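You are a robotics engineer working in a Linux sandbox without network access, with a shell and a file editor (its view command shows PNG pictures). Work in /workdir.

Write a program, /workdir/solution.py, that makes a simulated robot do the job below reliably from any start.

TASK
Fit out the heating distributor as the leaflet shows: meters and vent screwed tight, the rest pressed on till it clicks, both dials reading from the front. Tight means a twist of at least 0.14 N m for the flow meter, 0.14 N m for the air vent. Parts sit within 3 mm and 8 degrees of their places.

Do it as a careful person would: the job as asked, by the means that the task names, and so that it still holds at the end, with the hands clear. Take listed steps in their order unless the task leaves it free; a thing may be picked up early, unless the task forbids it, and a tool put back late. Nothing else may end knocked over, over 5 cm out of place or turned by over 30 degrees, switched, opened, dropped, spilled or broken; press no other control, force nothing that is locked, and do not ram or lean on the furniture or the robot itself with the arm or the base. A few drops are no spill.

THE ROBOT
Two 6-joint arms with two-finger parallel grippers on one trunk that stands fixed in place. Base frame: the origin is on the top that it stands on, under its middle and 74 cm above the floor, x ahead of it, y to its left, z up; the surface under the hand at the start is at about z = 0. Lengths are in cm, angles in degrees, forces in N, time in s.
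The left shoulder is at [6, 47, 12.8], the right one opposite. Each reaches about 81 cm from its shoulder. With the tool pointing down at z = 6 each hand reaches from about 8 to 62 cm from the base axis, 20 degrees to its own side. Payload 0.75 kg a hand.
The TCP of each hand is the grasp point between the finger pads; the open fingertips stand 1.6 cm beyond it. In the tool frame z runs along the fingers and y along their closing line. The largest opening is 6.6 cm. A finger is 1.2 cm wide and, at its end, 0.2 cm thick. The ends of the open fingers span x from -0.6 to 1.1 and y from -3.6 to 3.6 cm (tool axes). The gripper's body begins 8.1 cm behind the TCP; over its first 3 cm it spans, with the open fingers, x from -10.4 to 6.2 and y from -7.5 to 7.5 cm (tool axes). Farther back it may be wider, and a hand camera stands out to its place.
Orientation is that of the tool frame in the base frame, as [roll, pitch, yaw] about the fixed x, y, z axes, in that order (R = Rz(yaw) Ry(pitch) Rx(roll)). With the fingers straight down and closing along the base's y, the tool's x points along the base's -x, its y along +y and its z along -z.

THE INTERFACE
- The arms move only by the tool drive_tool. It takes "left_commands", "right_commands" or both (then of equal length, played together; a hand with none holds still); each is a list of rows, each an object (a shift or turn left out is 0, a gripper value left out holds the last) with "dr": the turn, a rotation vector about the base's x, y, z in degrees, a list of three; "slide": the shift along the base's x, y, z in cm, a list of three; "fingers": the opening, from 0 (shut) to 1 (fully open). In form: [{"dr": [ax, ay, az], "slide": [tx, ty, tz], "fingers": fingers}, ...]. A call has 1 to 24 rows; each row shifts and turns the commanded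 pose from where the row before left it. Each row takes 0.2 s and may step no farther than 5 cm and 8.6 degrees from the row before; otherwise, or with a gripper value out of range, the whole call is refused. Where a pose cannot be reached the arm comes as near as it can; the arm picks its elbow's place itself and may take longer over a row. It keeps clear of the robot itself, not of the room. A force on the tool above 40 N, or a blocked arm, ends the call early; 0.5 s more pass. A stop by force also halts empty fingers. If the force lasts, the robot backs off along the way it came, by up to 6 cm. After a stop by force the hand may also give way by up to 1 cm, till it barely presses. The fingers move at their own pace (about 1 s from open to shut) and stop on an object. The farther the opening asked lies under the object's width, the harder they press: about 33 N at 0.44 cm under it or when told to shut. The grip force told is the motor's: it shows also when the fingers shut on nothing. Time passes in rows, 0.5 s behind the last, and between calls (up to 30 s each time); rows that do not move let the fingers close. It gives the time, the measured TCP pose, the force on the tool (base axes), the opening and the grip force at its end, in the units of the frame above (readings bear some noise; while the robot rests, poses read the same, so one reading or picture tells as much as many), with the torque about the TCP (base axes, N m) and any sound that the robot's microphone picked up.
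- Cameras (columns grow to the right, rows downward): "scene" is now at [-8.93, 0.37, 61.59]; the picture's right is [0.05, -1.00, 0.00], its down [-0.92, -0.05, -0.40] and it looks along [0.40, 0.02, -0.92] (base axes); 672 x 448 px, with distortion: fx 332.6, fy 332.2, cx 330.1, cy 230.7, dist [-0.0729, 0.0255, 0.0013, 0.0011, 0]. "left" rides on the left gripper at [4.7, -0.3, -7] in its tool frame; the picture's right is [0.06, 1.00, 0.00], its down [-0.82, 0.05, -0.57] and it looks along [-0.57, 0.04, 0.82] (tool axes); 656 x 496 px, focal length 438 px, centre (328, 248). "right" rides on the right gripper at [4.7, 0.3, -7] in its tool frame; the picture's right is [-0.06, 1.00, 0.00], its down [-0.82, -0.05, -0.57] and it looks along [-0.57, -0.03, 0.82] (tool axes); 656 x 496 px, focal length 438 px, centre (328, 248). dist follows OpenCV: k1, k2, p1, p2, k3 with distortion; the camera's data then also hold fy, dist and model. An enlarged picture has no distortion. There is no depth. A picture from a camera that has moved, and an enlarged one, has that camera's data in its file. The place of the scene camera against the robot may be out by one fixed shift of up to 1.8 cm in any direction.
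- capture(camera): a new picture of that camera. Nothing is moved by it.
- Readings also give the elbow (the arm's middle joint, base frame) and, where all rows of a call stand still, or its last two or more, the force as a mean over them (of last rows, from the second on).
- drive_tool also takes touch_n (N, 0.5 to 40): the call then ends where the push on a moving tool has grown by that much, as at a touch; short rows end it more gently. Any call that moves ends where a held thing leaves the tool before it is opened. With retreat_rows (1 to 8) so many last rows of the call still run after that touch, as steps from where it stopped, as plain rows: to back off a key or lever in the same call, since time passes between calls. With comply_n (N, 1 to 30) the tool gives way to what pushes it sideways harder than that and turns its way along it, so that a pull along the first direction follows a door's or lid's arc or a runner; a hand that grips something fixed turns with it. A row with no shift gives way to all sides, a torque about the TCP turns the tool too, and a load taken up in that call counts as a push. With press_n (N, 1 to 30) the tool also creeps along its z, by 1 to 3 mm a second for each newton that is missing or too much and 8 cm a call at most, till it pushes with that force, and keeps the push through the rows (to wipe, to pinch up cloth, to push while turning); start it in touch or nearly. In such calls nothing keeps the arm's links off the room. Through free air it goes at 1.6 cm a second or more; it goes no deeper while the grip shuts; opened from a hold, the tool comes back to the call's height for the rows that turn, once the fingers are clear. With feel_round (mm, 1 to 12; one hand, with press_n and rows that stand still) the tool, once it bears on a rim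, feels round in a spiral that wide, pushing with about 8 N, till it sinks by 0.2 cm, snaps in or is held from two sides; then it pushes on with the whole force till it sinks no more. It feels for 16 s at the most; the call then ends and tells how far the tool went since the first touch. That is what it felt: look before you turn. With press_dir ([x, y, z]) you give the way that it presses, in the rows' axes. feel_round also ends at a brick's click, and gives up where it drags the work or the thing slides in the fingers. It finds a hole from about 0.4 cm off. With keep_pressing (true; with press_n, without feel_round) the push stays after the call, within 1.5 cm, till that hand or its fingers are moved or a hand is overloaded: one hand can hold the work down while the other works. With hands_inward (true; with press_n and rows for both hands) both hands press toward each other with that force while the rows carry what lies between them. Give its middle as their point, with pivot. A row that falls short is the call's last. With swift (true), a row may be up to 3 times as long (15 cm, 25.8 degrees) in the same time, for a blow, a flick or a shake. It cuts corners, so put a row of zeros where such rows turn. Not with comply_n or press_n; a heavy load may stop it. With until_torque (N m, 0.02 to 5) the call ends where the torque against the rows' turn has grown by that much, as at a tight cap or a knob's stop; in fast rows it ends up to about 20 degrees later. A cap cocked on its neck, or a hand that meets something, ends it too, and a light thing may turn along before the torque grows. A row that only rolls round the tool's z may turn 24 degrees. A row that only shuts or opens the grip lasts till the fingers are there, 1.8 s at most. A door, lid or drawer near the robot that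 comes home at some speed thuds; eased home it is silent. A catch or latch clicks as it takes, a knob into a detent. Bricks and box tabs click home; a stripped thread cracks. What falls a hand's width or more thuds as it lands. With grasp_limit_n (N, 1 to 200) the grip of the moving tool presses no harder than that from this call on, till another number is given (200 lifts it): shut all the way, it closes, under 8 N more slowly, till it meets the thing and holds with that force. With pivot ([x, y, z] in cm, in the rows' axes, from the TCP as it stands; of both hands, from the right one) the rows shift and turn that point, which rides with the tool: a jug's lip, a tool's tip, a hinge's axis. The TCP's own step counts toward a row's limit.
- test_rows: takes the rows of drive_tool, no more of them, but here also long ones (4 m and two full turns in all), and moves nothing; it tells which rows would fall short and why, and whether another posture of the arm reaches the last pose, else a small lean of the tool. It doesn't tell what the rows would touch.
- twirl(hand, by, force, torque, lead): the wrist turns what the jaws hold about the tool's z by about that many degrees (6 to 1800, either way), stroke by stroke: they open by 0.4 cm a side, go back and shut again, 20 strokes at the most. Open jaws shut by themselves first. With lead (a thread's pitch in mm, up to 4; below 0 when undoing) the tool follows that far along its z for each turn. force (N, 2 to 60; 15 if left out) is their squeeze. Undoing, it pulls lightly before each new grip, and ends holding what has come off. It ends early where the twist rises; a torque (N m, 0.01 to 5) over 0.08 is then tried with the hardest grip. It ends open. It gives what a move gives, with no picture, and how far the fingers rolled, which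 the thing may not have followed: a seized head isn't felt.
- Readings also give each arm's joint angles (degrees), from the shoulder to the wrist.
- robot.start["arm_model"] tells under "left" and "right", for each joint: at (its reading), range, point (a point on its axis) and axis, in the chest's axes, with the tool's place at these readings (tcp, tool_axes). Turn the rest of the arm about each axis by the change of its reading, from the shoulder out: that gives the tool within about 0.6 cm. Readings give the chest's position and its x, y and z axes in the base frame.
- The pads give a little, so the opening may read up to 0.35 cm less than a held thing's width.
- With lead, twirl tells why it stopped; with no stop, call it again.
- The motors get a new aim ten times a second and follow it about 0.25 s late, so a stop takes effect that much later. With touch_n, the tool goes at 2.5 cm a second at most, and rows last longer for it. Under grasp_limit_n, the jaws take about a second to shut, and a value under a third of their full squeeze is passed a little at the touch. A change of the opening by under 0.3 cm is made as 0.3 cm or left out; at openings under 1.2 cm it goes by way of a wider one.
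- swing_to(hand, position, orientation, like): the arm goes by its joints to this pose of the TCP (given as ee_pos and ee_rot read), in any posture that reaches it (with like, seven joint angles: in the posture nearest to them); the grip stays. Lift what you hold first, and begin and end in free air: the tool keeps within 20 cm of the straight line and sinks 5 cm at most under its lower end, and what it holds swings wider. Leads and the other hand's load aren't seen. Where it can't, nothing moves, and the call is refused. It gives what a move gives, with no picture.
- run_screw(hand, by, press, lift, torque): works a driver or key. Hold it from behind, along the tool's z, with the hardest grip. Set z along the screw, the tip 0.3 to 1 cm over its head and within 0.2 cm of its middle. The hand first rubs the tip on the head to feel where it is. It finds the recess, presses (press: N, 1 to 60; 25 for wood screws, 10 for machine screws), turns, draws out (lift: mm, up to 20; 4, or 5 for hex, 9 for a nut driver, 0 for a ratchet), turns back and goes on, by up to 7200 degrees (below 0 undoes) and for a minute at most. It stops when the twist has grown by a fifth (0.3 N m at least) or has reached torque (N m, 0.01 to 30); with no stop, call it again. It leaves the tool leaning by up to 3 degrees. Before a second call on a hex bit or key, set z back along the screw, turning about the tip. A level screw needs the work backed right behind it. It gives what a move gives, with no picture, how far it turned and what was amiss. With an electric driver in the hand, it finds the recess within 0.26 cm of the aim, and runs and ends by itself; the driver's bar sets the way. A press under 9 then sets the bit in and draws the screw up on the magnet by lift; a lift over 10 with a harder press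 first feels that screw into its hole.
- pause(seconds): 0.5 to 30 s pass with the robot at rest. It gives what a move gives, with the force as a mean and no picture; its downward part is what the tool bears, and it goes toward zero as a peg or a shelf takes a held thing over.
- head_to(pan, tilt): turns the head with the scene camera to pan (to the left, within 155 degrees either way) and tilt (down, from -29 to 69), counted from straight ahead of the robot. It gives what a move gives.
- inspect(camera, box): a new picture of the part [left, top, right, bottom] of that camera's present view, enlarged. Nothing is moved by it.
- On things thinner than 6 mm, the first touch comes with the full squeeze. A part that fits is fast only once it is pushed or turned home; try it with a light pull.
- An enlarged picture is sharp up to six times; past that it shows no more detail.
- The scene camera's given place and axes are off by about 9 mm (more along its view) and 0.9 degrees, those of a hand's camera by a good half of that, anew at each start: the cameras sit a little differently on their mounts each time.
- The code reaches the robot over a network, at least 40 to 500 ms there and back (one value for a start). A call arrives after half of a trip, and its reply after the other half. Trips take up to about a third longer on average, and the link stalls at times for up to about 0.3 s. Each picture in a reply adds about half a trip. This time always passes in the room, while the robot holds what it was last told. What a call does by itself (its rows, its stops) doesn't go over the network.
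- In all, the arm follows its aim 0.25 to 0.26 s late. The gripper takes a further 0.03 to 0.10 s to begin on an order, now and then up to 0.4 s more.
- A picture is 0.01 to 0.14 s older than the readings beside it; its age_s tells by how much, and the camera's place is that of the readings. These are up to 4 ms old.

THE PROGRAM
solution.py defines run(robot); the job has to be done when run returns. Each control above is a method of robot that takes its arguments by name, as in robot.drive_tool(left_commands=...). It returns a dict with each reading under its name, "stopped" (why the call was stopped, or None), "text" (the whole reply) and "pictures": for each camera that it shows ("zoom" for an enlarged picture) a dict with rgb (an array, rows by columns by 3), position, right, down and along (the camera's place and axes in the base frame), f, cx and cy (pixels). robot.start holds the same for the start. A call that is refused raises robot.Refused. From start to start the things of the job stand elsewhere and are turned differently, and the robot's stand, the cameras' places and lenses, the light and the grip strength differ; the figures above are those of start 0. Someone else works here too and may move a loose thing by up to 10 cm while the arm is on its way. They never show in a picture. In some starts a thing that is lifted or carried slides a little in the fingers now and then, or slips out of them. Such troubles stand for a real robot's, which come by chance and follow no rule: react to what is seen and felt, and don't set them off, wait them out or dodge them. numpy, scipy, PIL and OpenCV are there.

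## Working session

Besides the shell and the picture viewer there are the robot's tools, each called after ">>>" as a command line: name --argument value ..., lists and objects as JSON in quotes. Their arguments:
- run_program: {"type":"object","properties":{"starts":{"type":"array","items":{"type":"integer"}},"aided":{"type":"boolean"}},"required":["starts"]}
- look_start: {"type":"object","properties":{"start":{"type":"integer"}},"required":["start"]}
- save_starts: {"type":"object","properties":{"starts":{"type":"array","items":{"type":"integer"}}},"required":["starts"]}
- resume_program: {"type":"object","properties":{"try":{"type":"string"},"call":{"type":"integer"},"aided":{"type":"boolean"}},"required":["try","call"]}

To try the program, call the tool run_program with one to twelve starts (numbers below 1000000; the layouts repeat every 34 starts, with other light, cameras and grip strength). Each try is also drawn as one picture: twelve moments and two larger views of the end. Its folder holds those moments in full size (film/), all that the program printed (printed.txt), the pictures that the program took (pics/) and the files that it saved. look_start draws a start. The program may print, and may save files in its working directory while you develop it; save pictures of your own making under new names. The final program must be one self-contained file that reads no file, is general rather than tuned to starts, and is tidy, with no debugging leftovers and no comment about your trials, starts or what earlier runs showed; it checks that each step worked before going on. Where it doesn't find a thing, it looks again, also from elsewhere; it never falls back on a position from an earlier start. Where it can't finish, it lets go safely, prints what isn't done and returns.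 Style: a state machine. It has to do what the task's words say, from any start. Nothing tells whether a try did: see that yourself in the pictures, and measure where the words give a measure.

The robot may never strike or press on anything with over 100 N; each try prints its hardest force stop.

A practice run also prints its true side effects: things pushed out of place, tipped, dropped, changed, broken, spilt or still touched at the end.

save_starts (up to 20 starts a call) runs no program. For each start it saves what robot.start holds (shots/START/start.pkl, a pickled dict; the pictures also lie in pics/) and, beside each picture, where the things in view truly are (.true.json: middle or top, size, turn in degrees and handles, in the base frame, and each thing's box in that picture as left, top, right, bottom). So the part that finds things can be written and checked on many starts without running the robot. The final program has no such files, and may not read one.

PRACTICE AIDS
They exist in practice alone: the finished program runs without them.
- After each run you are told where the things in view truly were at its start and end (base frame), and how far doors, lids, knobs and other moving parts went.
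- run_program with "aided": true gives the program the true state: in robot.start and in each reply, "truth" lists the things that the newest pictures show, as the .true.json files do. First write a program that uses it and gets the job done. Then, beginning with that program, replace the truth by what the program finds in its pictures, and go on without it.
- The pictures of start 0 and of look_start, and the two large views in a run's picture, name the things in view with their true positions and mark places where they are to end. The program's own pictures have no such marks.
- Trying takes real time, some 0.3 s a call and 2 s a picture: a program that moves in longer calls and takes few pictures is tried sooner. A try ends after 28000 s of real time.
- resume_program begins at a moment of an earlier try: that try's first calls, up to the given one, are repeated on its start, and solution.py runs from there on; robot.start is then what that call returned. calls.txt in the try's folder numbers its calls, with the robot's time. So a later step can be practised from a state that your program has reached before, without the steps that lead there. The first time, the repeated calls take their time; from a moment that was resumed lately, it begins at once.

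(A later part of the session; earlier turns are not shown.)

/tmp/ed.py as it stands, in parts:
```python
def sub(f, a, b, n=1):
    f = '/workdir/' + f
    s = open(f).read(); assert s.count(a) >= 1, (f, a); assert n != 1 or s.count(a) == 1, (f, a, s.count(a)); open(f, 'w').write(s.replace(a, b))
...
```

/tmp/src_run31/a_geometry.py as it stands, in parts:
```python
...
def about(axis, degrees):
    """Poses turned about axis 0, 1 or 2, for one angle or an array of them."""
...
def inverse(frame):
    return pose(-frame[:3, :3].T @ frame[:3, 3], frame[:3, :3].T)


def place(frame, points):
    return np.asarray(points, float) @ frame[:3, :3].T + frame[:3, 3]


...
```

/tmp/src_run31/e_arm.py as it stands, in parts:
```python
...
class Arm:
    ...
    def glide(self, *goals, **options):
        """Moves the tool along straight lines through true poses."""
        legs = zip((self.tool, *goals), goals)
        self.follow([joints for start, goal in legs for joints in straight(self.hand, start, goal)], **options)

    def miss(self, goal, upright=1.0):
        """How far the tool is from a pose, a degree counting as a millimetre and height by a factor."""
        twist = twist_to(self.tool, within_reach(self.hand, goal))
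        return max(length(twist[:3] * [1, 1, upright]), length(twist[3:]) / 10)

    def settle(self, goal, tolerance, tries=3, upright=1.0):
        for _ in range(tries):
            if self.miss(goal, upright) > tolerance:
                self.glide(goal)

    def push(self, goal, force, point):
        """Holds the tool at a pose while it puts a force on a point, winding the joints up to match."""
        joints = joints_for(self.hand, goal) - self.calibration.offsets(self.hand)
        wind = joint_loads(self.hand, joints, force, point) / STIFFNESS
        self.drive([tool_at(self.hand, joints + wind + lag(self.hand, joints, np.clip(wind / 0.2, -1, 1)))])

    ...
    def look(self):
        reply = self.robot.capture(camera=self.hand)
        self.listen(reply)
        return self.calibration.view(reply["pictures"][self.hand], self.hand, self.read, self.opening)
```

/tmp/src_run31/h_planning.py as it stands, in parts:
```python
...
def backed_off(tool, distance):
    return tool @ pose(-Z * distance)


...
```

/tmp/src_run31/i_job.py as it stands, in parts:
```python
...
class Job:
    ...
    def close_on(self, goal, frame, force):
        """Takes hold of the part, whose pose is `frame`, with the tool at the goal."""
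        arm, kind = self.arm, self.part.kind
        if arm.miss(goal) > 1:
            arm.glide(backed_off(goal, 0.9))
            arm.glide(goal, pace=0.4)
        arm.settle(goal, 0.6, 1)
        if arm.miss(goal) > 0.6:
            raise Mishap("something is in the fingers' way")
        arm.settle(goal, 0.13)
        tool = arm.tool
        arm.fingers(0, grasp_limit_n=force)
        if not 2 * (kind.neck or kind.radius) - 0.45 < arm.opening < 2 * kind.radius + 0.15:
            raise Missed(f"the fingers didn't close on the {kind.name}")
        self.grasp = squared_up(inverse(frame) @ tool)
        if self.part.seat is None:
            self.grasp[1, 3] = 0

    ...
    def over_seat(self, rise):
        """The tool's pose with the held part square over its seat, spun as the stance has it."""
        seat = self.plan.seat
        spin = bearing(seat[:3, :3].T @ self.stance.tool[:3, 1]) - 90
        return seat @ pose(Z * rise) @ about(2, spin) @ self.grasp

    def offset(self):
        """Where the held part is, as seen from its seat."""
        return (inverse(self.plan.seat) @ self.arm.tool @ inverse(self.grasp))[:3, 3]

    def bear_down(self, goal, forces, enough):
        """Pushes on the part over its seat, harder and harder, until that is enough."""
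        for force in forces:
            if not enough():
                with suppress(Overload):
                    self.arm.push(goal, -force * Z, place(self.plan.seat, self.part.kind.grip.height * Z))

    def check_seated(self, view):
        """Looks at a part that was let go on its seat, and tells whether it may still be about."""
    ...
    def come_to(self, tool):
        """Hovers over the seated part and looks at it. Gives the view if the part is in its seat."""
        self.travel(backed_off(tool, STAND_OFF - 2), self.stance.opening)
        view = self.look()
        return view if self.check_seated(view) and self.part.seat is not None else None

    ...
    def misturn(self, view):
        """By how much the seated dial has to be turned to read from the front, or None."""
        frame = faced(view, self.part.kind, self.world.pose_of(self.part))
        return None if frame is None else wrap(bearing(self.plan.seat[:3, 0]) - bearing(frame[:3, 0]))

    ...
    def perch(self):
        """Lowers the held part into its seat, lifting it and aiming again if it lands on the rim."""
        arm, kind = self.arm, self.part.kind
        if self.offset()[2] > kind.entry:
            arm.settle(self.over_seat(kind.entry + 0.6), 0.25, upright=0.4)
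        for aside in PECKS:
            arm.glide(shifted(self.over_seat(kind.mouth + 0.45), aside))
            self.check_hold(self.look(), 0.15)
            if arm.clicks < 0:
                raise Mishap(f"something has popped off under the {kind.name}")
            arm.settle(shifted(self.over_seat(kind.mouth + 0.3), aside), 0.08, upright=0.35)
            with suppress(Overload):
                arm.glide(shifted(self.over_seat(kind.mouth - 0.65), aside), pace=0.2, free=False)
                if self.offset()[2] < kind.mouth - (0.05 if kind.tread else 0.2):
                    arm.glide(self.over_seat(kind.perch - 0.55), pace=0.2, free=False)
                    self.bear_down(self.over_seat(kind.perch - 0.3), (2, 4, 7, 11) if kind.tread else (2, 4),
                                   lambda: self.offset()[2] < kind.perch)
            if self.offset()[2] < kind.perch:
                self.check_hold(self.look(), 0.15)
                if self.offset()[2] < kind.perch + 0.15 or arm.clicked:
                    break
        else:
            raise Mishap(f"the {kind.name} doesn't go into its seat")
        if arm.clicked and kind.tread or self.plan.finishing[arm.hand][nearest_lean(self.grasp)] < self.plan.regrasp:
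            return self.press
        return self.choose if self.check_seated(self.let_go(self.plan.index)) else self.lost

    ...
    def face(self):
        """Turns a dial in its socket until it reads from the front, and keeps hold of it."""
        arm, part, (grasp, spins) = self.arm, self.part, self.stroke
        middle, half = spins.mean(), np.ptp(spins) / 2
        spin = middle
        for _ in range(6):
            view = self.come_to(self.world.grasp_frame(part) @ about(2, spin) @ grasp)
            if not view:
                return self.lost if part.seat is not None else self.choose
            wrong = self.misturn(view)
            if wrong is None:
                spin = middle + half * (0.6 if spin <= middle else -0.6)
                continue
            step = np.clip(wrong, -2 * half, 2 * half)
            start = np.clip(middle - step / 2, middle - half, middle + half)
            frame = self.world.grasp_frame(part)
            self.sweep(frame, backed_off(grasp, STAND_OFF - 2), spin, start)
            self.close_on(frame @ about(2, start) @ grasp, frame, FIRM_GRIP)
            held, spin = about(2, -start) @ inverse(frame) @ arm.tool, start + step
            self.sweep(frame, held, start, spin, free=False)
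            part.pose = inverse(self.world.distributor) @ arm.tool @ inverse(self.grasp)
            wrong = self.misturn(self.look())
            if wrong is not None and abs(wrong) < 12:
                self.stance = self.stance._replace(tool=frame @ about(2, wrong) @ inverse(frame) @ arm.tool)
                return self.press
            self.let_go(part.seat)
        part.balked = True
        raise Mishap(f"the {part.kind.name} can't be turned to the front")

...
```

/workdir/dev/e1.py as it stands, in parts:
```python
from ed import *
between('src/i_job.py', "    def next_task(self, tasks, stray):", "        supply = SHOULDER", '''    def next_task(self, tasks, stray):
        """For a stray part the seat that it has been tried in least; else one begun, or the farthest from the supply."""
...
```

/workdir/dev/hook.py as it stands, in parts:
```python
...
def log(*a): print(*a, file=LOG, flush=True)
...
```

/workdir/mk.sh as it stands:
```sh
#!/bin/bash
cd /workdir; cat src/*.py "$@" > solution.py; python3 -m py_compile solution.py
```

```bash
cd /workdir && W=150 ./L 31 177 655 690 | cut -c1-150 | head -40
```

```text
 down #656 [-0.03 -0.03 -0.09] rel [-0.02 -0.04 1.41] [-0.14 0.09] F [3.7, -4.8, 6.5] T [0.31, 0.01, -0.05] w 3.25/33
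 down #657 [-0.01 -0.07 0.07] rel [0.01 -0.08 0.12] [-0.16 0.17] F [3.5, -5.1, 9.6] T [0.34, 0.08, -0.06] w 3.25/32
 hold #658 True sup 0.70 agr 0.96 shr 0.62 n1 moved [-0.01 -0.01 0.01] turn 0.0 grip [0.32 -0.02 1.39] w 3.25 TRUE [-0.14 -0.01 -0.04] tilt 0 yaw 22.0
 spot #661 True sup 0.75 agr 0.97 shr 0.61 n1 moved [0.01 0.05 0.02] 0 tilt 0 seat [-0.02 -0.04 0.15] TRUE [-0.16 0.04 -0.04] tilt 0 yaw 23.0 z [9.1, 
CHOOSE #661 t1219 cpu75 ('lock collar', 1) left sb0.0
PRESS_ON_TOP #661 t1219 cpu75 ('lock collar', 1) left sb0.0 at [32.97 -2.33 9.84] tilt 0 cost 4.2 right slant 5 open 4.5 elbow 65
 spot #664 True sup 0.72 agr 0.97 shr 0.62 n1 moved [0.09 0.04 -0.08] 1 tilt 1 seat [0.04 0.03 0.07] TRUE [-0.22 -0. -0.02] tilt 0 yaw 23.0 z [9.1, 10
 settle 2 [-0.01 -0.03 0.03]
 down #668 [0.07 0.32 0.5] F [6.7, 11.1, 18.9] T [-0.4, 0.24, 0.04] w 2.88/3
 push -12.0 [0.08 0.28 0.23 0.38 -0.06 0.23] F [5.5, 9.4, 20.0] T [-0.1, -0.39, 0.11] w 2.85/2
 push -16.0 [0.07 0.27 0.23 0.38 -0.06 0.23] F [2.9, 3.9, 19.2] T [0.1, -0.59, 0.15] w 2.85/1
 #671 drive_tool stopped in row 1 (right hand) at 40 N 
 #672 drive_tool stopped in row 1 (right hand) at 40 N 
 spot #675 True sup 0.77 agr 0.95 shr 0.60 n1 moved [0.11 -0.01 -0.06] 2 tilt 2 seat [0.09 0.01 -0.06] TRUE [-0.3 0.02 0.13] tilt 0 yaw 22.0 z [9.1, 1
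CHOOSE #675 t1244 cpu75 ('lock collar', 1) right sb1.5
PRESS_ON_TOP #675 t1244 cpu75 ('lock collar', 1) right sb1.5 at [33.05 -2.26 9.67] tilt 2 cost 4.2 right slant 10 open 4.5 elbow 73
 spot #677 True sup 0.74 agr 0.97 shr 0.62 n1 moved [-0.04 0.02 0.14] 2 tilt 0 seat [0.07 0.03 0.08] TRUE [-0.26 0.01 -0.09] tilt 0 yaw 22.0 z [9.1, 1
 settle 1 [0.03 0.08 0.04]
 down #680 [-0.03 -0.03 0.51] F [4.8, 5.4, 17.7] T [-0.55, 0.19, 0.02] w 2.80/0
 #681 drive_tool heard: snap
 push -12.0 [-0.09 -0.09 0.22 0.2 -0.33 -0.02] F [1.4, 3.3, 17.8] T [0.2, -0.03, 0.0] w 2.80/0
 spot #684 True sup 0.73 agr 0.97 shr 0.61 n1 moved [0.07 0.04 -0.08] 1 tilt 1 seat [0.06 0.04 -0.08] TRUE [-0.26 -0.02 0.03] tilt 0 yaw 22.0 z [9.0, 
CHOOSE #684 t1257 cpu75 ('lock collar', 1) right sb1.5
APPROACH #684 t1257 cpu75 ('lock collar', 0) right sb0.0 at [37.94 27.87 1.81] tilt 0 cost 4.0 left slant 5 open 4.5 elbow 116
 spot #687 True sup 0.70 agr 0.99 shr 1.00 n2 moved [-0.03 -0.17 -0.16] 0 tilt 0 TRUE [-0.44 0.04 0.25] tilt 0 yaw 54.0 z [1.2, 2.5]
PICK #687 t1265 cpu76 ('lock collar', 0) left sb0.0 at [37.91 27.69 1.65] tilt 0 cost 3.7 left slant 5 open 4.5 elbow 116
 spot #689 True sup 0.73 agr 1.00 shr 1.00 n1 moved [0.02 -0.06 0.11] 0 tilt 0 TRUE [-0.46 0.1 0.13] tilt 0 yaw 54.0 z [1.2, 2.5]
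 settle 1 [0.07 0.01 0.1]
```

```bash
cd /workdir/dev && python3 - <<'E'
from ed import *
sub('src/i_job.py','''            wrong = self.misturn(self.look())
            if wrong is not None and abs(wrong) < 12:
                self.stance = self.stance._replace(tool=frame @ about(2, wrong) @ inverse(frame) @ arm.tool)
''','''            rest, seen = wrong - step, self.misturn(self.look())
            if abs(wrong) < 5 or abs(rest) < 12 and seen is not None and abs(seen - rest) < 5:
                self.stance = self.stance._replace(tool=frame @ about(2, rest) @ inverse(frame) @ arm.tool)
''')
sub('src/i_job.py','''        if arm.miss(goal) > 1:
            arm.glide(backed_off(goal, 0.9))
''','''        if arm.miss(goal) > 4:
            arm.settle(backed_off(goal, 2.6), 0.25, upright=0.4)
        if arm.miss(goal) > 1:
            arm.glide(backed_off(goal, 0.9))
''')
E
cd /workdir; grep -n "def face" -A32 src/i_job.py; grep -n "def miss" -B1 -A10 src/e_arm.py
```

```text
518:    def face(self):
519-        """Turns a dial in its socket until it reads from the front, and keeps hold of it."""
520-        arm, part, (grasp, spins) = self.arm, self.part, self.stroke
521-        middle, half = spins.mean(), np.ptp(spins) / 2
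522-        spin = middle
523-        for _ in range(6):
524-            view = self.come_to(self.world.grasp_frame(part) @ about(2, spin) @ grasp)
525-            if not view:
526-                return self.lost if part.seat is not None else self.choose
527-            wrong = self.misturn(view)
528-            if wrong is None:
529-                spin = middle + half * (0.6 if spin <= middle else -0.6)
530-                continue
531-            step = np.clip(wrong, -2 * half, 2 * half)
532-            start = np.clip(middle - step / 2, middle - half, middle + half)
533-            frame = self.world.grasp_frame(part)
534-            self.sweep(frame, backed_off(grasp, STAND_OFF - 2), spin, start)
535-            self.close_on(frame @ about(2, start) @ grasp, frame, FIRM_GRIP)
536-            held, spin = about(2, -start) @ inverse(frame) @ arm.tool, start + step
537-            self.sweep(frame, held, start, spin, free=False)
538-            part.pose = inverse(self.world.distributor) @ arm.tool @ inverse(self.grasp)
539-            rest, seen = wrong - step, self.misturn(self.look())
540-            if abs(wrong) < 5 or abs(rest) < 12 and seen is not None and abs(seen - rest) < 5:
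541-                self.stance = self.stance._replace(tool=frame @ about(2, rest) @ inverse(frame) @ arm.tool)
542-                return self.press
543-            self.let_go(part.seat)
544-        part.balked = True
545-        raise Mishap(f"the {part.kind.name} can't be turned to the front")
546-
547-    def recover(self):
548-        """Gets the hand clear after a mishap, and takes stock."""
549-        arm, part = self.arm, self.part
550-        if not self.is_holding():
114-
115:    def miss(self, goal, upright=1.0):
116-        """How far the tool is from a pose, a degree counting as a millimetre and height by a factor."""
117-        twist = twist_to(self.tool, within_reach(self.hand, goal))
118-        return max(length(twist[:3] * [1, 1, upright]), length(twist[3:]) / 10)
119-
120-    def settle(self, goal, tolerance, tries=3, upright=1.0):
121-        for _ in range(tries):
122-            if self.miss(goal, upright) > tolerance:
123-                self.glide(goal)
124-
125-    def push(self, goal, force, point):
```

```bash
cd /workdir/dev && python3 - <<'E'
from ed import *
sub('src/i_job.py','arm.settle(backed_off(goal, 2.6), 0.25, upright=0.4)','arm.settle(backed_off(goal, 3), 0.25, upright=0.4)')
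sub('src/i_job.py','''        for _ in range(6):
            view = self.come_to(''','''        for _ in range(8):
            view = self.come_to(''')
E
cd /workdir && ./mk.sh dev/hook.py && rm -rf /tmp/src_run32 && cp -r src /tmp/src_run32
```

```text
(no output)
```

>>> run_program --starts '[182,208,180]' --aided true

```text
start 182: the program ran to its end; ended at 1775 s after 1049 calls; force stops 0; side effects: none; picture: runs/032_start182/film.png
truly, at the start (base frame, cm): heating distributor middle [36.1, -3.5, 5.5], turned -91.0 degrees; flow meter middle [42.0, 33.5, 4.8], turned -90.0 degrees; flow meter middle [42.0, 27.9, 4.8], turned -90.0 degrees; flow meter middle [42.0, 22.3, 4.8], turned -90.0 degrees; flow meter middle [42.0, 16.7, 4.8], turned -90.0 degrees; air vent middle [42.0, -42.2, 5.2], turned -90.0 degrees; lock collar middle [35.8, 21.9, 1.9], turned 145.0 degrees; lock collar middle [47.9, 21.3, 1.5], turned -136.0 degrees; lock collar middle [48.2, 27.7, 1.4], turned -92.0 degrees; lock collar middle [28.7, 18.5, 1.9], turned -90.0 degrees; adaptor ring middle [36.7, 35.0, 1.8], turned -89.0 degrees; adaptor ring middle [29.1, 24.0, 1.8], turned 5.0 degrees; adaptor ring middle [21.3, 35.0, 1.8], turned 119.0 degrees; adaptor ring middle [16.3, 21.1, 1.1], turned -157.0 degrees; actuator head middle [50.6, -23.6, 2.0], turned 0.0 degrees; actuator head middle [26.3, -44.4, 3.2], turned 84.0 degrees
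truly, at the end (base frame, cm): heating distributor middle [36.0, -3.5, 5.5], turned -91.0 degrees; flow meter middle [39.6, -1.9, 11.2], turned -124.0 degrees; flow meter middle [39.6, -7.4, 11.2], turned 64.0 degrees; flow meter middle [39.7, 3.6, 11.2], turned -121.0 degrees; flow meter middle [39.5, -12.9, 11.2], turned -150.0 degrees; air vent middle [39.4, -18.3, 10.8], turned -87.0 degrees; lock collar middle [39.5, -12.9, 9.7], turned 65.0 degrees; lock collar middle [39.6, -1.9, 9.7], turned -155.0 degrees; lock collar middle [39.7, 3.6, 9.7], turned -141.0 degrees; lock collar middle [39.6, -7.4, 9.7], turned -151.0 degrees; actuator head middle [32.5, 3.7, 10.8], turned 114.0 degrees; actuator head middle [32.4, -1.8, 10.8], turned -163.0 degrees; actuator head middle [32.4, -7.3, 10.8], turned -126.0 degrees; actuator head middle [32.3, -12.8, 10.8], turned -3.0 degrees; red thermometer middle [39.7, 9.3, 9.5], turned -92.0 degrees; blue thermometer middle [32.5, 9.4, 9.5], turned -90.0 degrees
The distributor is fitted out.

start 208: the program ran to its end; ended at 1435 s after 1000 calls; force stops 1, the hardest at 40 N; side effects: none; picture: runs/032_start208/film.png
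truly, at the start (base frame, cm): heating distributor middle [32.3, 5.9, 5.5], turned 139.0 degrees; flow meter middle [42.0, 43.5, 4.8], turned -90.0 degrees; flow meter middle [42.0, 37.9, 4.8], turned -90.0 degrees; flow meter middle [42.0, 32.3, 4.8], turned -90.0 degrees; flow meter middle [42.0, 26.7, 4.8], turned -90.0 degrees; air vent middle [42.0, -32.2, 5.2], turned -90.0 degrees; lock collar middle [48.0, 45.7, 1.5], turned -178.0 degrees; lock collar middle [35.3, 35.3, 1.9], turned -90.0 degrees; lock collar middle [29.6, 42.2, 1.9], turned 69.0 degrees; lock collar middle [48.1, 35.6, 1.4], turned 41.0 degrees; adaptor ring middle [28.7, 35.3, 1.8], turned -90.0 degrees; adaptor ring middle [33.5, 27.9, 1.8], turned 83.0 degrees; adaptor ring middle [23.0, 36.2, 1.8], turned -121.0 degrees; adaptor ring middle [3.9, 28.9, 0.6], turned -14.0 degrees; actuator head middle [51.6, -17.5, 2.0], turned 25.0 degrees; actuator head middle [51.1, -23.0, 2.0], turned 59.0 degrees
truly, at the end (base frame, cm): heating distributor middle [32.2, 6.0, 5.5], turned 139.0 degrees; flow meter middle [26.9, 5.8, 11.2], turned -143.0 degrees; flow meter middle [31.1, 2.1, 11.2], turned -162.0 degrees; flow meter middle [35.2, -1.5, 11.2], turned -116.0 degrees; flow meter middle [22.8, 9.4, 11.2], turned -136.0 degrees; air vent middle [18.8, 13.0, 10.8], turned -59.0 degrees; lock collar middle [26.9, 5.8, 9.7], turned 138.0 degrees; lock collar middle [35.2, -1.5, 9.7], turned -3.0 degrees; lock collar middle [31.1, 2.1, 9.7], turned 15.0 degrees; lock collar middle [22.8, 9.4, 9.7], turned -6.0 degrees; actuator head middle [40.0, 3.9, 10.8], turned 25.0 degrees; actuator head middle [35.8, 7.5, 10.8], turned -108.0 degrees; actuator head middle [31.7, 11.2, 10.8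], turned -136.0 degrees; actuator head middle [27.6, 14.8, 10.8], turned -20.0 degrees; red thermometer middle [39.5, -5.3, 9.5], turned 138.0 degrees; blue thermometer middle [44.2, 0.1, 9.7], turned 139.0 degrees
perch: the lock collar doesn't go into its seat
The distributor is fitted out.

start 180: the program ran to its end; ended at 1827 s after 984 calls; force stops 1, the hardest at 40 N; side effects: none; picture: runs/032_start180/film.png
truly, at the start (base frame, cm): heating distributor middle [31.5, -4.4, 5.5], turned -90.0 degrees; flow meter middle [42.0, 33.5, 4.8], turned -90.0 degrees; flow meter middle [42.0, 27.9, 4.8], turned -90.0 degrees; flow meter middle [42.0, 22.3, 4.8], turned -90.0 degrees; flow meter middle [42.9, 10.3, 2.4], turned -170.0 degrees; air vent middle [42.0, -42.2, 5.2], turned -90.0 degrees; lock collar middle [28.9, 29.3, 1.9], turned -177.0 degrees; lock collar middle [35.3, 25.3, 1.9], turned -90.0 degrees; lock collar middle [35.3, 32.1, 1.9], turned -90.0 degrees; lock collar middle [29.9, 17.6, 1.9], turned 110.0 degrees; adaptor ring middle [26.5, 34.6, 1.8], turned -131.0 degrees; adaptor ring middle [47.8, 29.7, 1.5], turned 78.0 degrees; adaptor ring middle [17.9, 27.5, 1.8], turned 9.0 degrees; adaptor ring middle [5.1, 20.0, 0.6], turned 15.0 degrees; actuator head middle [45.6, -13.2, 3.2], turned 75.0 degrees; actuator head middle [34.2, -31.1, 3.2], turned -135.0 degrees
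truly, at the end (base frame, cm): heating distributor middle [31.5, -4.4, 5.5], turned -90.0 degrees; flow meter middle [35.1, -2.7, 11.2], turned -144.0 degrees; flow meter middle [35.1, -8.2, 11.2], turned -136.0 degrees; flow meter middle [35.1, 2.8, 11.2], turned -133.0 degrees; flow meter middle [35.1, -13.7, 11.2], turned 167.0 degrees; air vent middle [35.0, -19.1, 10.8], turned -55.0 degrees; lock collar middle [35.1, -2.7, 9.7], turned -35.0 degrees; lock collar middle [35.1, -8.2, 9.7], turned -137.0 degrees; lock collar middle [35.1, -13.7, 9.7], turned -174.0 degrees; lock collar middle [35.1, 2.8, 9.7], turned 100.0 degrees; actuator head middle [27.9, 2.8, 10.8], turned -96.0 degrees; actuator head middle [27.9, -2.7, 10.8], turned -146.0 degrees; actuator head middle [27.9, -8.2, 10.8], turned -87.0 degrees; actuator head middle [27.9, -13.7, 10.8], turned -138.0 degrees; red thermometer middle [35.1, 8.5, 9.5], turned -91.0 degrees; blue thermometer middle [27.9, 8.5, 9.5], turned -91.0 degrees
The distributor is fitted out.
```

```bash
cd /workdir
grep -h -A22 "^FACE.*blue" runs/032_start208/log.txt | sed 's/  */ /g' | cut -c1-170 | tail -16; grep -B14 "MISHAP" runs/032_start208/log.txt | sed 's/  */ /g' | cut -c1-150; ls runs/032_start208/film; cat runs/032_start208/printed.txt | head
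```

```text
FACE #984 t1414 cpu134 ('blue dial', 0) left sb0.0
 spot #986 True sup 0.85 agr 0.91 shr 1.00 n1 moved [-0.03 -0.19 0.01] 1 tilt 1 seat [-0.11 0.02 0.15] 
 misturn -26.20609286062549
 settle 1 [ 0.06 -0.13 0.02]
 settle 3 [ 0.07 -0.04 0.2 ]
 shut #994 tool moved [-0.04 0.03 0. ] F [-3.5, 5.2, -0.2] T [-0.2, -0.27, 0.03] w 3.83/33
 #995 drive_tool heard: snap
 sweep 178>152 turned 0 off [ 0.02 -0.01 -0.03] F [-17.1, 21.2, -0.4] T [-0.13, -0.35, 0.12] w 3.83/33
 misturn -0.191683064628279
PRESS #996 t1427 cpu134 ('blue dial', 0) left sb0.0
 spot #999 True sup 0.86 agr 0.94 shr 1.00 n1 moved [ 0.04 -0.12 0.03] 0 tilt 0 seat [-0.08 0.01 0.2 ] 
 misturn -0.5838642726873218
CHOOSE #999 t1430 cpu134 ('blue dial', 0) left sb0.0
FINISH #999 t1430 cpu134 ('blue dial', 0) left sb0.0
END #1000 t1435 cpu134 mem269 [ -0.28 0.26 -0.43 0.64 0.83 -0.76 1.46 0.37 -0.04 -3.41 -0.4 0.84 -0. -0.83 0.11 0.12 0.34 0.07 -0.08 0.25 0.39 0.46 0.05 -0.3 -0.2 -0.45 -
 0.1 -0.47 31.97 5.85 138.76 32.32 4.97 0.05]
 settle 2 [-0.05 0. -0.09]
 down #469 [ 0.15 -0.19 0.67] rel [-0.26 0.06 2.18] [ 1.07 -0.78] F [5.3, -8.2, 12.2] T [0.49, 0.41, -0.05] w 3.15/33
 hold #471 True sup 0.82 agr 0.98 shr 0.93 n1 moved [-0.03 -0. 0. ] turn 5.1 grip [0.02 0.01 0.94] w 3.15 TRUE [ 0.07 -0.08 0.02] tilt 5 yaw 32.0 z [1
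 settle 3 [ 0.08 0.01 -0.1 ]
 down #475 [ 0.31 -0.01 0.64] rel [-0.33 -0.24 2.15] [ 0.91 -0.81] F [9.3, -10.9, 13.0] T [0.33, 0.32, -0.1] w 3.15/33
 hold #477 True sup 0.84 agr 0.96 shr 0.93 n1 moved [-0. -0. -0.01] turn 0.9 grip [0.02 0. 0.93] w 3.15 TRUE [-0.03 -0.09 0.07] tilt 1 yaw 32.0 z [11.
 settle 1 [-0.02 0.04 -0.12]
 down #479 [ 0.3 -0.17 0.87] rel [-0.3 0.01 2.38] [ 1.08 -1.11] F [9.3, -11.6, 15.0] T [0.59, 0.55, -0.19] w 3.15/33
 hold #481 True sup 0.83 agr 0.96 shr 0.87 n1 moved [-0. -0. -0.01] turn 0.7 grip [0.01 0. 0.92] w 3.15 TRUE [-0.02 -0.04 0.04] tilt 1 yaw 32.0 z [11.
 settle 3 [-0.06 0.01 -0.07]
 down #485 [0.32 0.09 0.61] rel [-0.15 -0.35 2.11] [ 0.9 -0.23] F [9.6, -8.0, 11.5] T [0.39, 0.42, -0.21] w 3.15/33
 hold #487 True sup 0.84 agr 0.97 shr 0.91 n1 moved [ 0. 0. -0.] turn 0.5 grip [0.02 0. 0.92] w 3.15 TRUE [-0.02 -0.1 0. ] tilt 1 yaw 32.0 z [11.6, 13
 settle 3 [ 0.1 -0.04 -0.12]
 down #491 [ 0.2 -0.15 0.81] rel [-0.34 0.05 2.32] [ 1. -0.4] F [5.8, -6.3, 11.7] T [0.45, 0.41, -0.14] w 3.15/32
MISHAP #491 perch the lock collar doesn't go into its seat
00_0s.png
01_48s.png
02_89s.png
03_141s.png
04_229s.png
05_328s.png
06_511s.png
07_667s.png
08_828s.png
09_1019s.png
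10_1201s.png
11_1435s.png
perch: the lock collar doesn't go into its seat
The distributor is fitted out.
```

```bash
cd /workdir && cat > solution.py <<'E'
def run(robot):
    def show(tag):
        r = robot.capture(camera="left")
        print(tag, [(t['centre'], t['yaw'], t.get('foot_top_z')) for t in r['truth'] if 'blue' in t['name']], r.get('heard'))
    show('start')
    for k in range(4):
        r = robot.drive_tool(left_commands=[{"slide": [0, 0, -0.4]}])
        print(r['left_ee_pos'], r['left_force'], r.get('heard'))
        show('down')
    r = robot.drive_tool(left_commands=[{"slide": [0, 0, 1.6]}])
    show('slack')
    r = robot.drive_tool(left_commands=[{"fingers": 0.8}])
    show('open')
    robot.drive_tool(left_commands=[{"slide": [0, 0, 3]}, {"slide": [0, 0, 2]}])
    show('away')
E
grep -B16 "^FACE.*blue" runs/032_start208/log.txt | sed 's/  */ /g' | cut -c1-150 | head -14
```

```text
 spot #964 True sup 0.90 agr 0.98 shr 1.00 n1 moved [-0.07 -0.06 0. ] 0 tilt 0 
 settle 1 [-0.06 0.03 0.01]
 shut #968 tool moved [ 0.02 -0.02 0.01] F [2.7, 1.7, 0.5] T [0.24, -0.28, -0.06] w 3.85/33
 hold #970 True sup 0.76 agr 0.95 shr 1.00 n1 moved [0.02 0.02 0.02] turn 2.0 grip [0.19 0.02 0.95] w 3.85 
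CARRY #970 t1397 cpu133 ('blue dial', 0) right sb0.0
 hold #972 True sup 0.76 agr 0.93 shr 1.00 n1 moved [-0. 0. 0.02] turn 0.3 grip [0.19 0.02 0.97] w 3.85 
PERCH #972 t1401 cpu133 ('blue dial', 0) right sb0.0 at [44.02 0.41 13.88] tilt 1 cost 10.9 right slant 24 open 5.1 elbow 62
 settle 1 [ 0.08 -0.01 0.1 ]
 hold #975 True sup 0.76 agr 0.94 shr 1.00 n1 moved [ 0.01 -0. -0.02] turn 0.1 grip [0.2 0.02 0.95] w 3.85 
 settle 2 [ 0.01 -0.04 0.18]
 down #978 [ 0.03 0.09 -0.42] rel [ 0.04 -0.11 0.93] [-0.02 0.35] F [2.1, 2.6, 7.2] T [-0.36, 0.07, 0.01] w 3.85/33
 down #979 [-0. 0.09 -0.02] rel [ 0.06 -0.09 0.34] [-0.05 0.45] F [5.3, 4.3, 9.3] T [-0.2, 0.16, 0.05] w 3.85/33
 hold #980 True sup 0.73 agr 0.94 shr 0.99 n1 moved [-0. -0. 0.] turn 0.3 grip [0.2 0.02 0.95] w 3.85 
 spot #983 True sup 0.89 agr 0.96 shr 1.00 n1 moved [ 0.02 0.03 -0.2 ] 0 tilt 0 seat [ 0.02 -0.16 0.14] 
```

>>> resume_program --try "032_start208" --call 996 --aided true

```text
start 208: the program ran to its end; ended at 1435 s after 15 calls; force stops 1, the hardest at 40 N; side effects: none; picture: runs/033_start208/film.png
truly, at the start (base frame, cm): heating distributor middle [32.3, 5.9, 5.5], turned 139.0 degrees; flow meter middle [42.0, 43.5, 4.8], turned -90.0 degrees; flow meter middle [42.0, 37.9, 4.8], turned -90.0 degrees; flow meter middle [42.0, 32.3, 4.8], turned -90.0 degrees; flow meter middle [42.0, 26.7, 4.8], turned -90.0 degrees; air vent middle [42.0, -32.2, 5.2], turned -90.0 degrees; lock collar middle [48.0, 45.7, 1.5], turned -178.0 degrees; lock collar middle [35.3, 35.3, 1.9], turned -90.0 degrees; lock collar middle [29.6, 42.2, 1.9], turned 69.0 degrees; lock collar middle [48.1, 35.6, 1.4], turned 41.0 degrees; adaptor ring middle [28.7, 35.3, 1.8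], turned -90.0 degrees; adaptor ring middle [33.5, 27.9, 1.8], turned 83.0 degrees; adaptor ring middle [23.0, 36.2, 1.8], turned -121.0 degrees; adaptor ring middle [3.9, 28.9, 0.6], turned -14.0 degrees; actuator head middle [51.6, -17.5, 2.0], turned 25.0 degrees; actuator head middle [51.1, -23.0, 2.0], turned 59.0 degrees
truly, at the end (base frame, cm): heating distributor middle [32.2, 5.9, 5.5], turned 139.0 degrees; flow meter middle [27.0, 5.8, 11.2], turned -143.0 degrees; flow meter middle [31.1, 2.1, 11.2], turned -162.0 degrees; flow meter middle [35.2, -1.5, 11.2], turned -116.0 degrees; flow meter middle [22.8, 9.4, 11.2], turned -136.0 degrees; air vent middle [18.8, 13.0, 10.8], turned -59.0 degrees; lock collar middle [27.0, 5.8, 9.7], turned 138.0 degrees; lock collar middle [35.2, -1.5, 9.7], turned -3.0 degrees; lock collar middle [31.1, 2.1, 9.7], turned 15.0 degrees; lock collar middle [22.8, 9.4, 9.7], turned -6.0 degrees; actuator head middle [40.0, 3.9, 10.8], turned 25.0 degrees; actuator head middle [35.8, 7.5, 10.8], turned -108.0 degrees; actuator head middle [31.7, 11.2, 10.8], turned -136.0 degrees; actuator head middle [27.6, 14.8, 10.8], turned -20.0 degrees; red thermometer middle [39.5, -5.3, 9.5], turned 138.0 degrees; blue thermometer middle [44.3, 0.1, 9.5], turned 139.0 degrees
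start [] None
[44.06, 0.24, 11.25] [9.1, -8.4, 13.8] None
down [] None
[44.07, 0.23, 11.25] [11.4, -10.8, 17.4] None
down [] None
[44.07, 0.22, 11.24] [8.3, -8.5, 19.3] None
down [] None
[44.07, 0.21, 11.24] [8.8, -8.7, 21.2] None
down [] None
slack [] None
open [] None
away [] None
```

```bash
cd /workdir && cat > solution.py <<'E'
def run(robot):
    print(robot.start.get('left_ee_pos'), robot.start['pictures']['left']['position'])
    r = robot.drive_tool(left_commands=[{"fingers": 0.8}])
    print(r['left_ee_pos'], r['left_force'], r.get('heard'))
    for k in range(3):
        r = robot.drive_tool(left_commands=[{"slide": [0, 0, 2]}])
        print(r['left_ee_pos'], r['left_force'], r.get('heard'))
        r = robot.capture(camera="left")
        print([(t['name'], t['centre'], t['yaw'], t.get('foot_top_z')) for t in r['truth'] if 'therm' in t['name']])
E
```

```text
(no output)
```

>>> resume_program --try "032_start208" --call 996 --aided true

```text
start 208: the program ran to its end; ended at 1432 s after 7 calls; force stops 0; side effects: none; picture: runs/034_start208/film.png
truly, at the start (base frame, cm): heating distributor middle [32.3, 5.9, 5.5], turned 139.0 degrees; flow meter middle [42.0, 43.5, 4.8], turned -90.0 degrees; flow meter middle [42.0, 37.9, 4.8], turned -90.0 degrees; flow meter middle [42.0, 32.3, 4.8], turned -90.0 degrees; flow meter middle [42.0, 26.7, 4.8], turned -90.0 degrees; air vent middle [42.0, -32.2, 5.2], turned -90.0 degrees; lock collar middle [48.0, 45.7, 1.5], turned -178.0 degrees; lock collar middle [35.3, 35.3, 1.9], turned -90.0 degrees; lock collar middle [29.6, 42.2, 1.9], turned 69.0 degrees; lock collar middle [48.1, 35.6, 1.4], turned 41.0 degrees; adaptor ring middle [28.7, 35.3, 1.8], turned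 -90.0 degrees; adaptor ring middle [33.5, 27.9, 1.8], turned 83.0 degrees; adaptor ring middle [23.0, 36.2, 1.8], turned -121.0 degrees; adaptor ring middle [3.9, 28.9, 0.6], turned -14.0 degrees; actuator head middle [51.6, -17.5, 2.0], turned 25.0 degrees; actuator head middle [51.1, -23.0, 2.0], turned 59.0 degrees
truly, at the end (base frame, cm): heating distributor middle [32.2, 6.0, 5.5], turned 139.0 degrees; flow meter middle [26.9, 5.8, 11.2], turned -143.0 degrees; flow meter middle [31.1, 2.1, 11.2], turned -162.0 degrees; flow meter middle [35.2, -1.5, 11.2], turned -116.0 degrees; flow meter middle [22.8, 9.4, 11.2], turned -136.0 degrees; air vent middle [18.8, 13.0, 10.8], turned -59.0 degrees; lock collar middle [26.9, 5.8, 9.7], turned 138.0 degrees; lock collar middle [35.2, -1.5, 9.7], turned -3.0 degrees; lock collar middle [31.1, 2.1, 9.7], turned 15.0 degrees; lock collar middle [22.8, 9.4, 9.7], turned -6.0 degrees; actuator head middle [40.0, 3.9, 10.8], turned 25.0 degrees; actuator head middle [35.8, 7.5, 10.8], turned -108.0 degrees; actuator head middle [31.7, 11.2, 10.8], turned -136.0 degrees; actuator head middle [27.6, 14.8, 10.8], turned -20.0 degrees; red thermometer middle [39.5, -5.3, 9.5], turned 138.0 degrees; blue thermometer middle [44.2, 0.1, 9.7], turned 139.0 degrees
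[44.04, 0.27, 11.39] [41.63  6.2  16.92]
[44.04, 0.25, 11.35] [11.4, -13.4, 5.6] None
[44.02, 0.28, 13.18] [-19.8, 23.2, -6.3] None
[('red thermometer', [39.5, -5.3, 9.5], 138.0, [7.8, 11.2]), ('blue thermometer', [44.2, 0.1, 9.7], 139.0, [7.9, 11.4])]
[44.06, 0.19, 15.36] [-19.6, 24.6, -8.6] None
[('red thermometer', [39.5, -5.3, 9.5], 138.0, [7.8, 11.2]), ('blue thermometer', [44.2, 0.1, 9.7], 139.0, [7.9, 11.4])]
[44.13, 0.11, 17.29] [-12.8, 15.0, -4.5] None
[('red thermometer', [39.5, -5.3, 9.5], 138.0, [7.8, 11.2]), ('blue thermometer', [44.2, 0.1, 9.7], 139.0, [7.9, 11.4])]
```

```bash
cd /workdir/dev && python3 - <<'E'
from ed import *
sub('src/i_job.py','''        for force in forces:
            if not enough():
                with suppress(Overload):
                    self.arm.push(goal, -force * Z, place(self.plan.seat, self.part.kind.grip.height * Z))
''','''        for force in forces:
            with suppress(Overload):
                self.arm.push(goal, -force * Z, place(self.plan.seat, self.part.kind.grip.height * Z))
            if enough():
                break
''')
sub('src/i_job.py','''                    self.bear_down(self.over_seat(kind.perch - 0.3), (2, 4, 7, 11) if kind.tread else (2, 4),
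                                   lambda: self.offset()[2] < kind.perch)
            if self.offset()[2] < kind.perch:
''','''                    if not is_in():
                        self.bear_down(self.over_seat(kind.perch - 0.3), (2, 4, 7, 11) if kind.tread else (2, 4), is_in)
            if is_in():
''')
sub('src/i_job.py','''aiming again if it lands on the rim."""
        arm, kind = self.arm, self.part.kind
''','''aiming again if it lands on the rim."""
        def is_in():
            return self.offset()[2] < kind.perch

        arm, kind = self.arm, self.part.kind
''')
E
cd /workdir
./mk.sh && awk 'length>120' solution.py | wc -l && grep -n "def perch" -A32 solution.py && python3 - <<'E'
import ast,re,collections
src=open('/workdir/solution.py').read(); T=ast.parse(src)
words=collections.Counter(re.findall(r'[A-Za-z_]\w*',src))
defs=set()
for n in ast.walk(T):
    if isinstance(n,(ast.FunctionDef,ast.ClassDef)): defs.add(n.name)
    if isinstance(n,ast.Name) and isinstance(n.ctx,ast.Store): defs.add(n.id)
    if isinstance(n,ast.Attribute) and isinstance(n.ctx,ast.Store): defs.add(n.attr)
    if isinstance(n,ast.arg): defs.add(n.arg)
    if isinstance(n,ast.alias): defs.add(n.asname or n.name)
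print('used once:',[d for d in defs if words[d]<2])
for f in ast.walk(T):
    if isinstance(f,ast.FunctionDef):
        st={n.id for n in ast.walk(f) if isinstance(n,ast.Name) and isinstance(n.ctx,ast.Store)}|{a.arg for a in f.args.args}
        ld={n.id for n in ast.walk(f) if isinstance(n,ast.Name) and isinstance(n.ctx,ast.Load)}
        u=[x for x in st-ld if x not in('_','self')]
        if u: print(f.name,u)
print(re.findall(r'open\(|truth|pickle|import os|\bstart \d',src))
E
```

```text
0
2305:    def perch(self):
2306-        """Lowers the held part into its seat, lifting it and aiming again if it lands on the rim."""
2307-        def is_in():
2308-            return self.offset()[2] < kind.perch
2309-
2310-        arm, kind = self.arm, self.part.kind
2311-        if self.offset()[2] > kind.entry:
2312-            arm.settle(self.over_seat(kind.entry + 0.6), 0.25, upright=0.4)
2313-        for aside in PECKS:
2314-            arm.glide(shifted(self.over_seat(kind.mouth + 0.45), aside))
2315-            self.check_hold(self.look(), 0.15)
2316-            if arm.clicks < 0:
2317-                raise Mishap(f"something has popped off under the {kind.name}")
2318-            arm.settle(shifted(self.over_seat(kind.mouth + 0.3), aside), 0.08, upright=0.35)
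2319-            with suppress(Overload):
2320-                arm.glide(shifted(self.over_seat(kind.mouth - 0.65), aside), pace=0.2, free=False)
2321-                if self.offset()[2] < kind.mouth - (0.05 if kind.tread else 0.2):
2322-                    arm.glide(self.over_seat(kind.perch - 0.55), pace=0.2, free=False)
2323-                    if not is_in():
2324-                        self.bear_down(self.over_seat(kind.perch - 0.3), (2, 4, 7, 11) if kind.tread else (2, 4), is_in)
2325-            if is_in():
2326-                self.check_hold(self.look(), 0.15)
2327-                if self.offset()[2] < kind.perch + 0.15 or arm.clicked:
2328-                    break
2329-        else:
2330-            raise Mishap(f"the {kind.name} doesn't go into its seat")
2331-        if arm.clicked and kind.tread or self.plan.finishing[arm.hand][nearest_lean(self.grasp)] < self.plan.regrasp:
2332-            return self.press
2333-        return self.choose if self.check_seated(self.let_go(self.plan.index)) else self.lost
2334-
2335-    def press(self):
2336-        """Pushes the held part straight down until it clicks, as hard as the grip allows."""
2337-        arm = self.arm
used once: ['__post_init__']
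edges ['eye']
[]
```

```bash
cd /workdir; python3 - <<'E'
import glob,re
n=0
for f in sorted(glob.glob('/workdir/runs/0[23]*/log.txt')):
    st=None
    for l in open(f):
        if re.match(r'[A-Z_]+ #',l): st=l
        if ('snap' in l or 'pop' in l) and st and 'dial' in st and not st.startswith('PRESS'): print(f.split('/')[3],st[:60].strip(),l[:50].strip())
E
```

```text
032_start208 FACE #984 t1414 cpu134 ('blue dial', 0) left sb0.0 #995 drive_tool heard: snap
```

```bash
cd /workdir && ./mk.sh && rm -rf /tmp/src_run35 && cp -r src /tmp/src_run35 && cp solution.py /tmp/solution_run35.py && tail -5 solution.py && md5sum solution.py
```

```text
        print("Not done: " + ", ".join(undone) if undone else "The distributor is fitted out.")


def run(robot):
    Job(robot).run()
b5d42d7800dd64b8bb5d05e8da7081fe  solution.py
```

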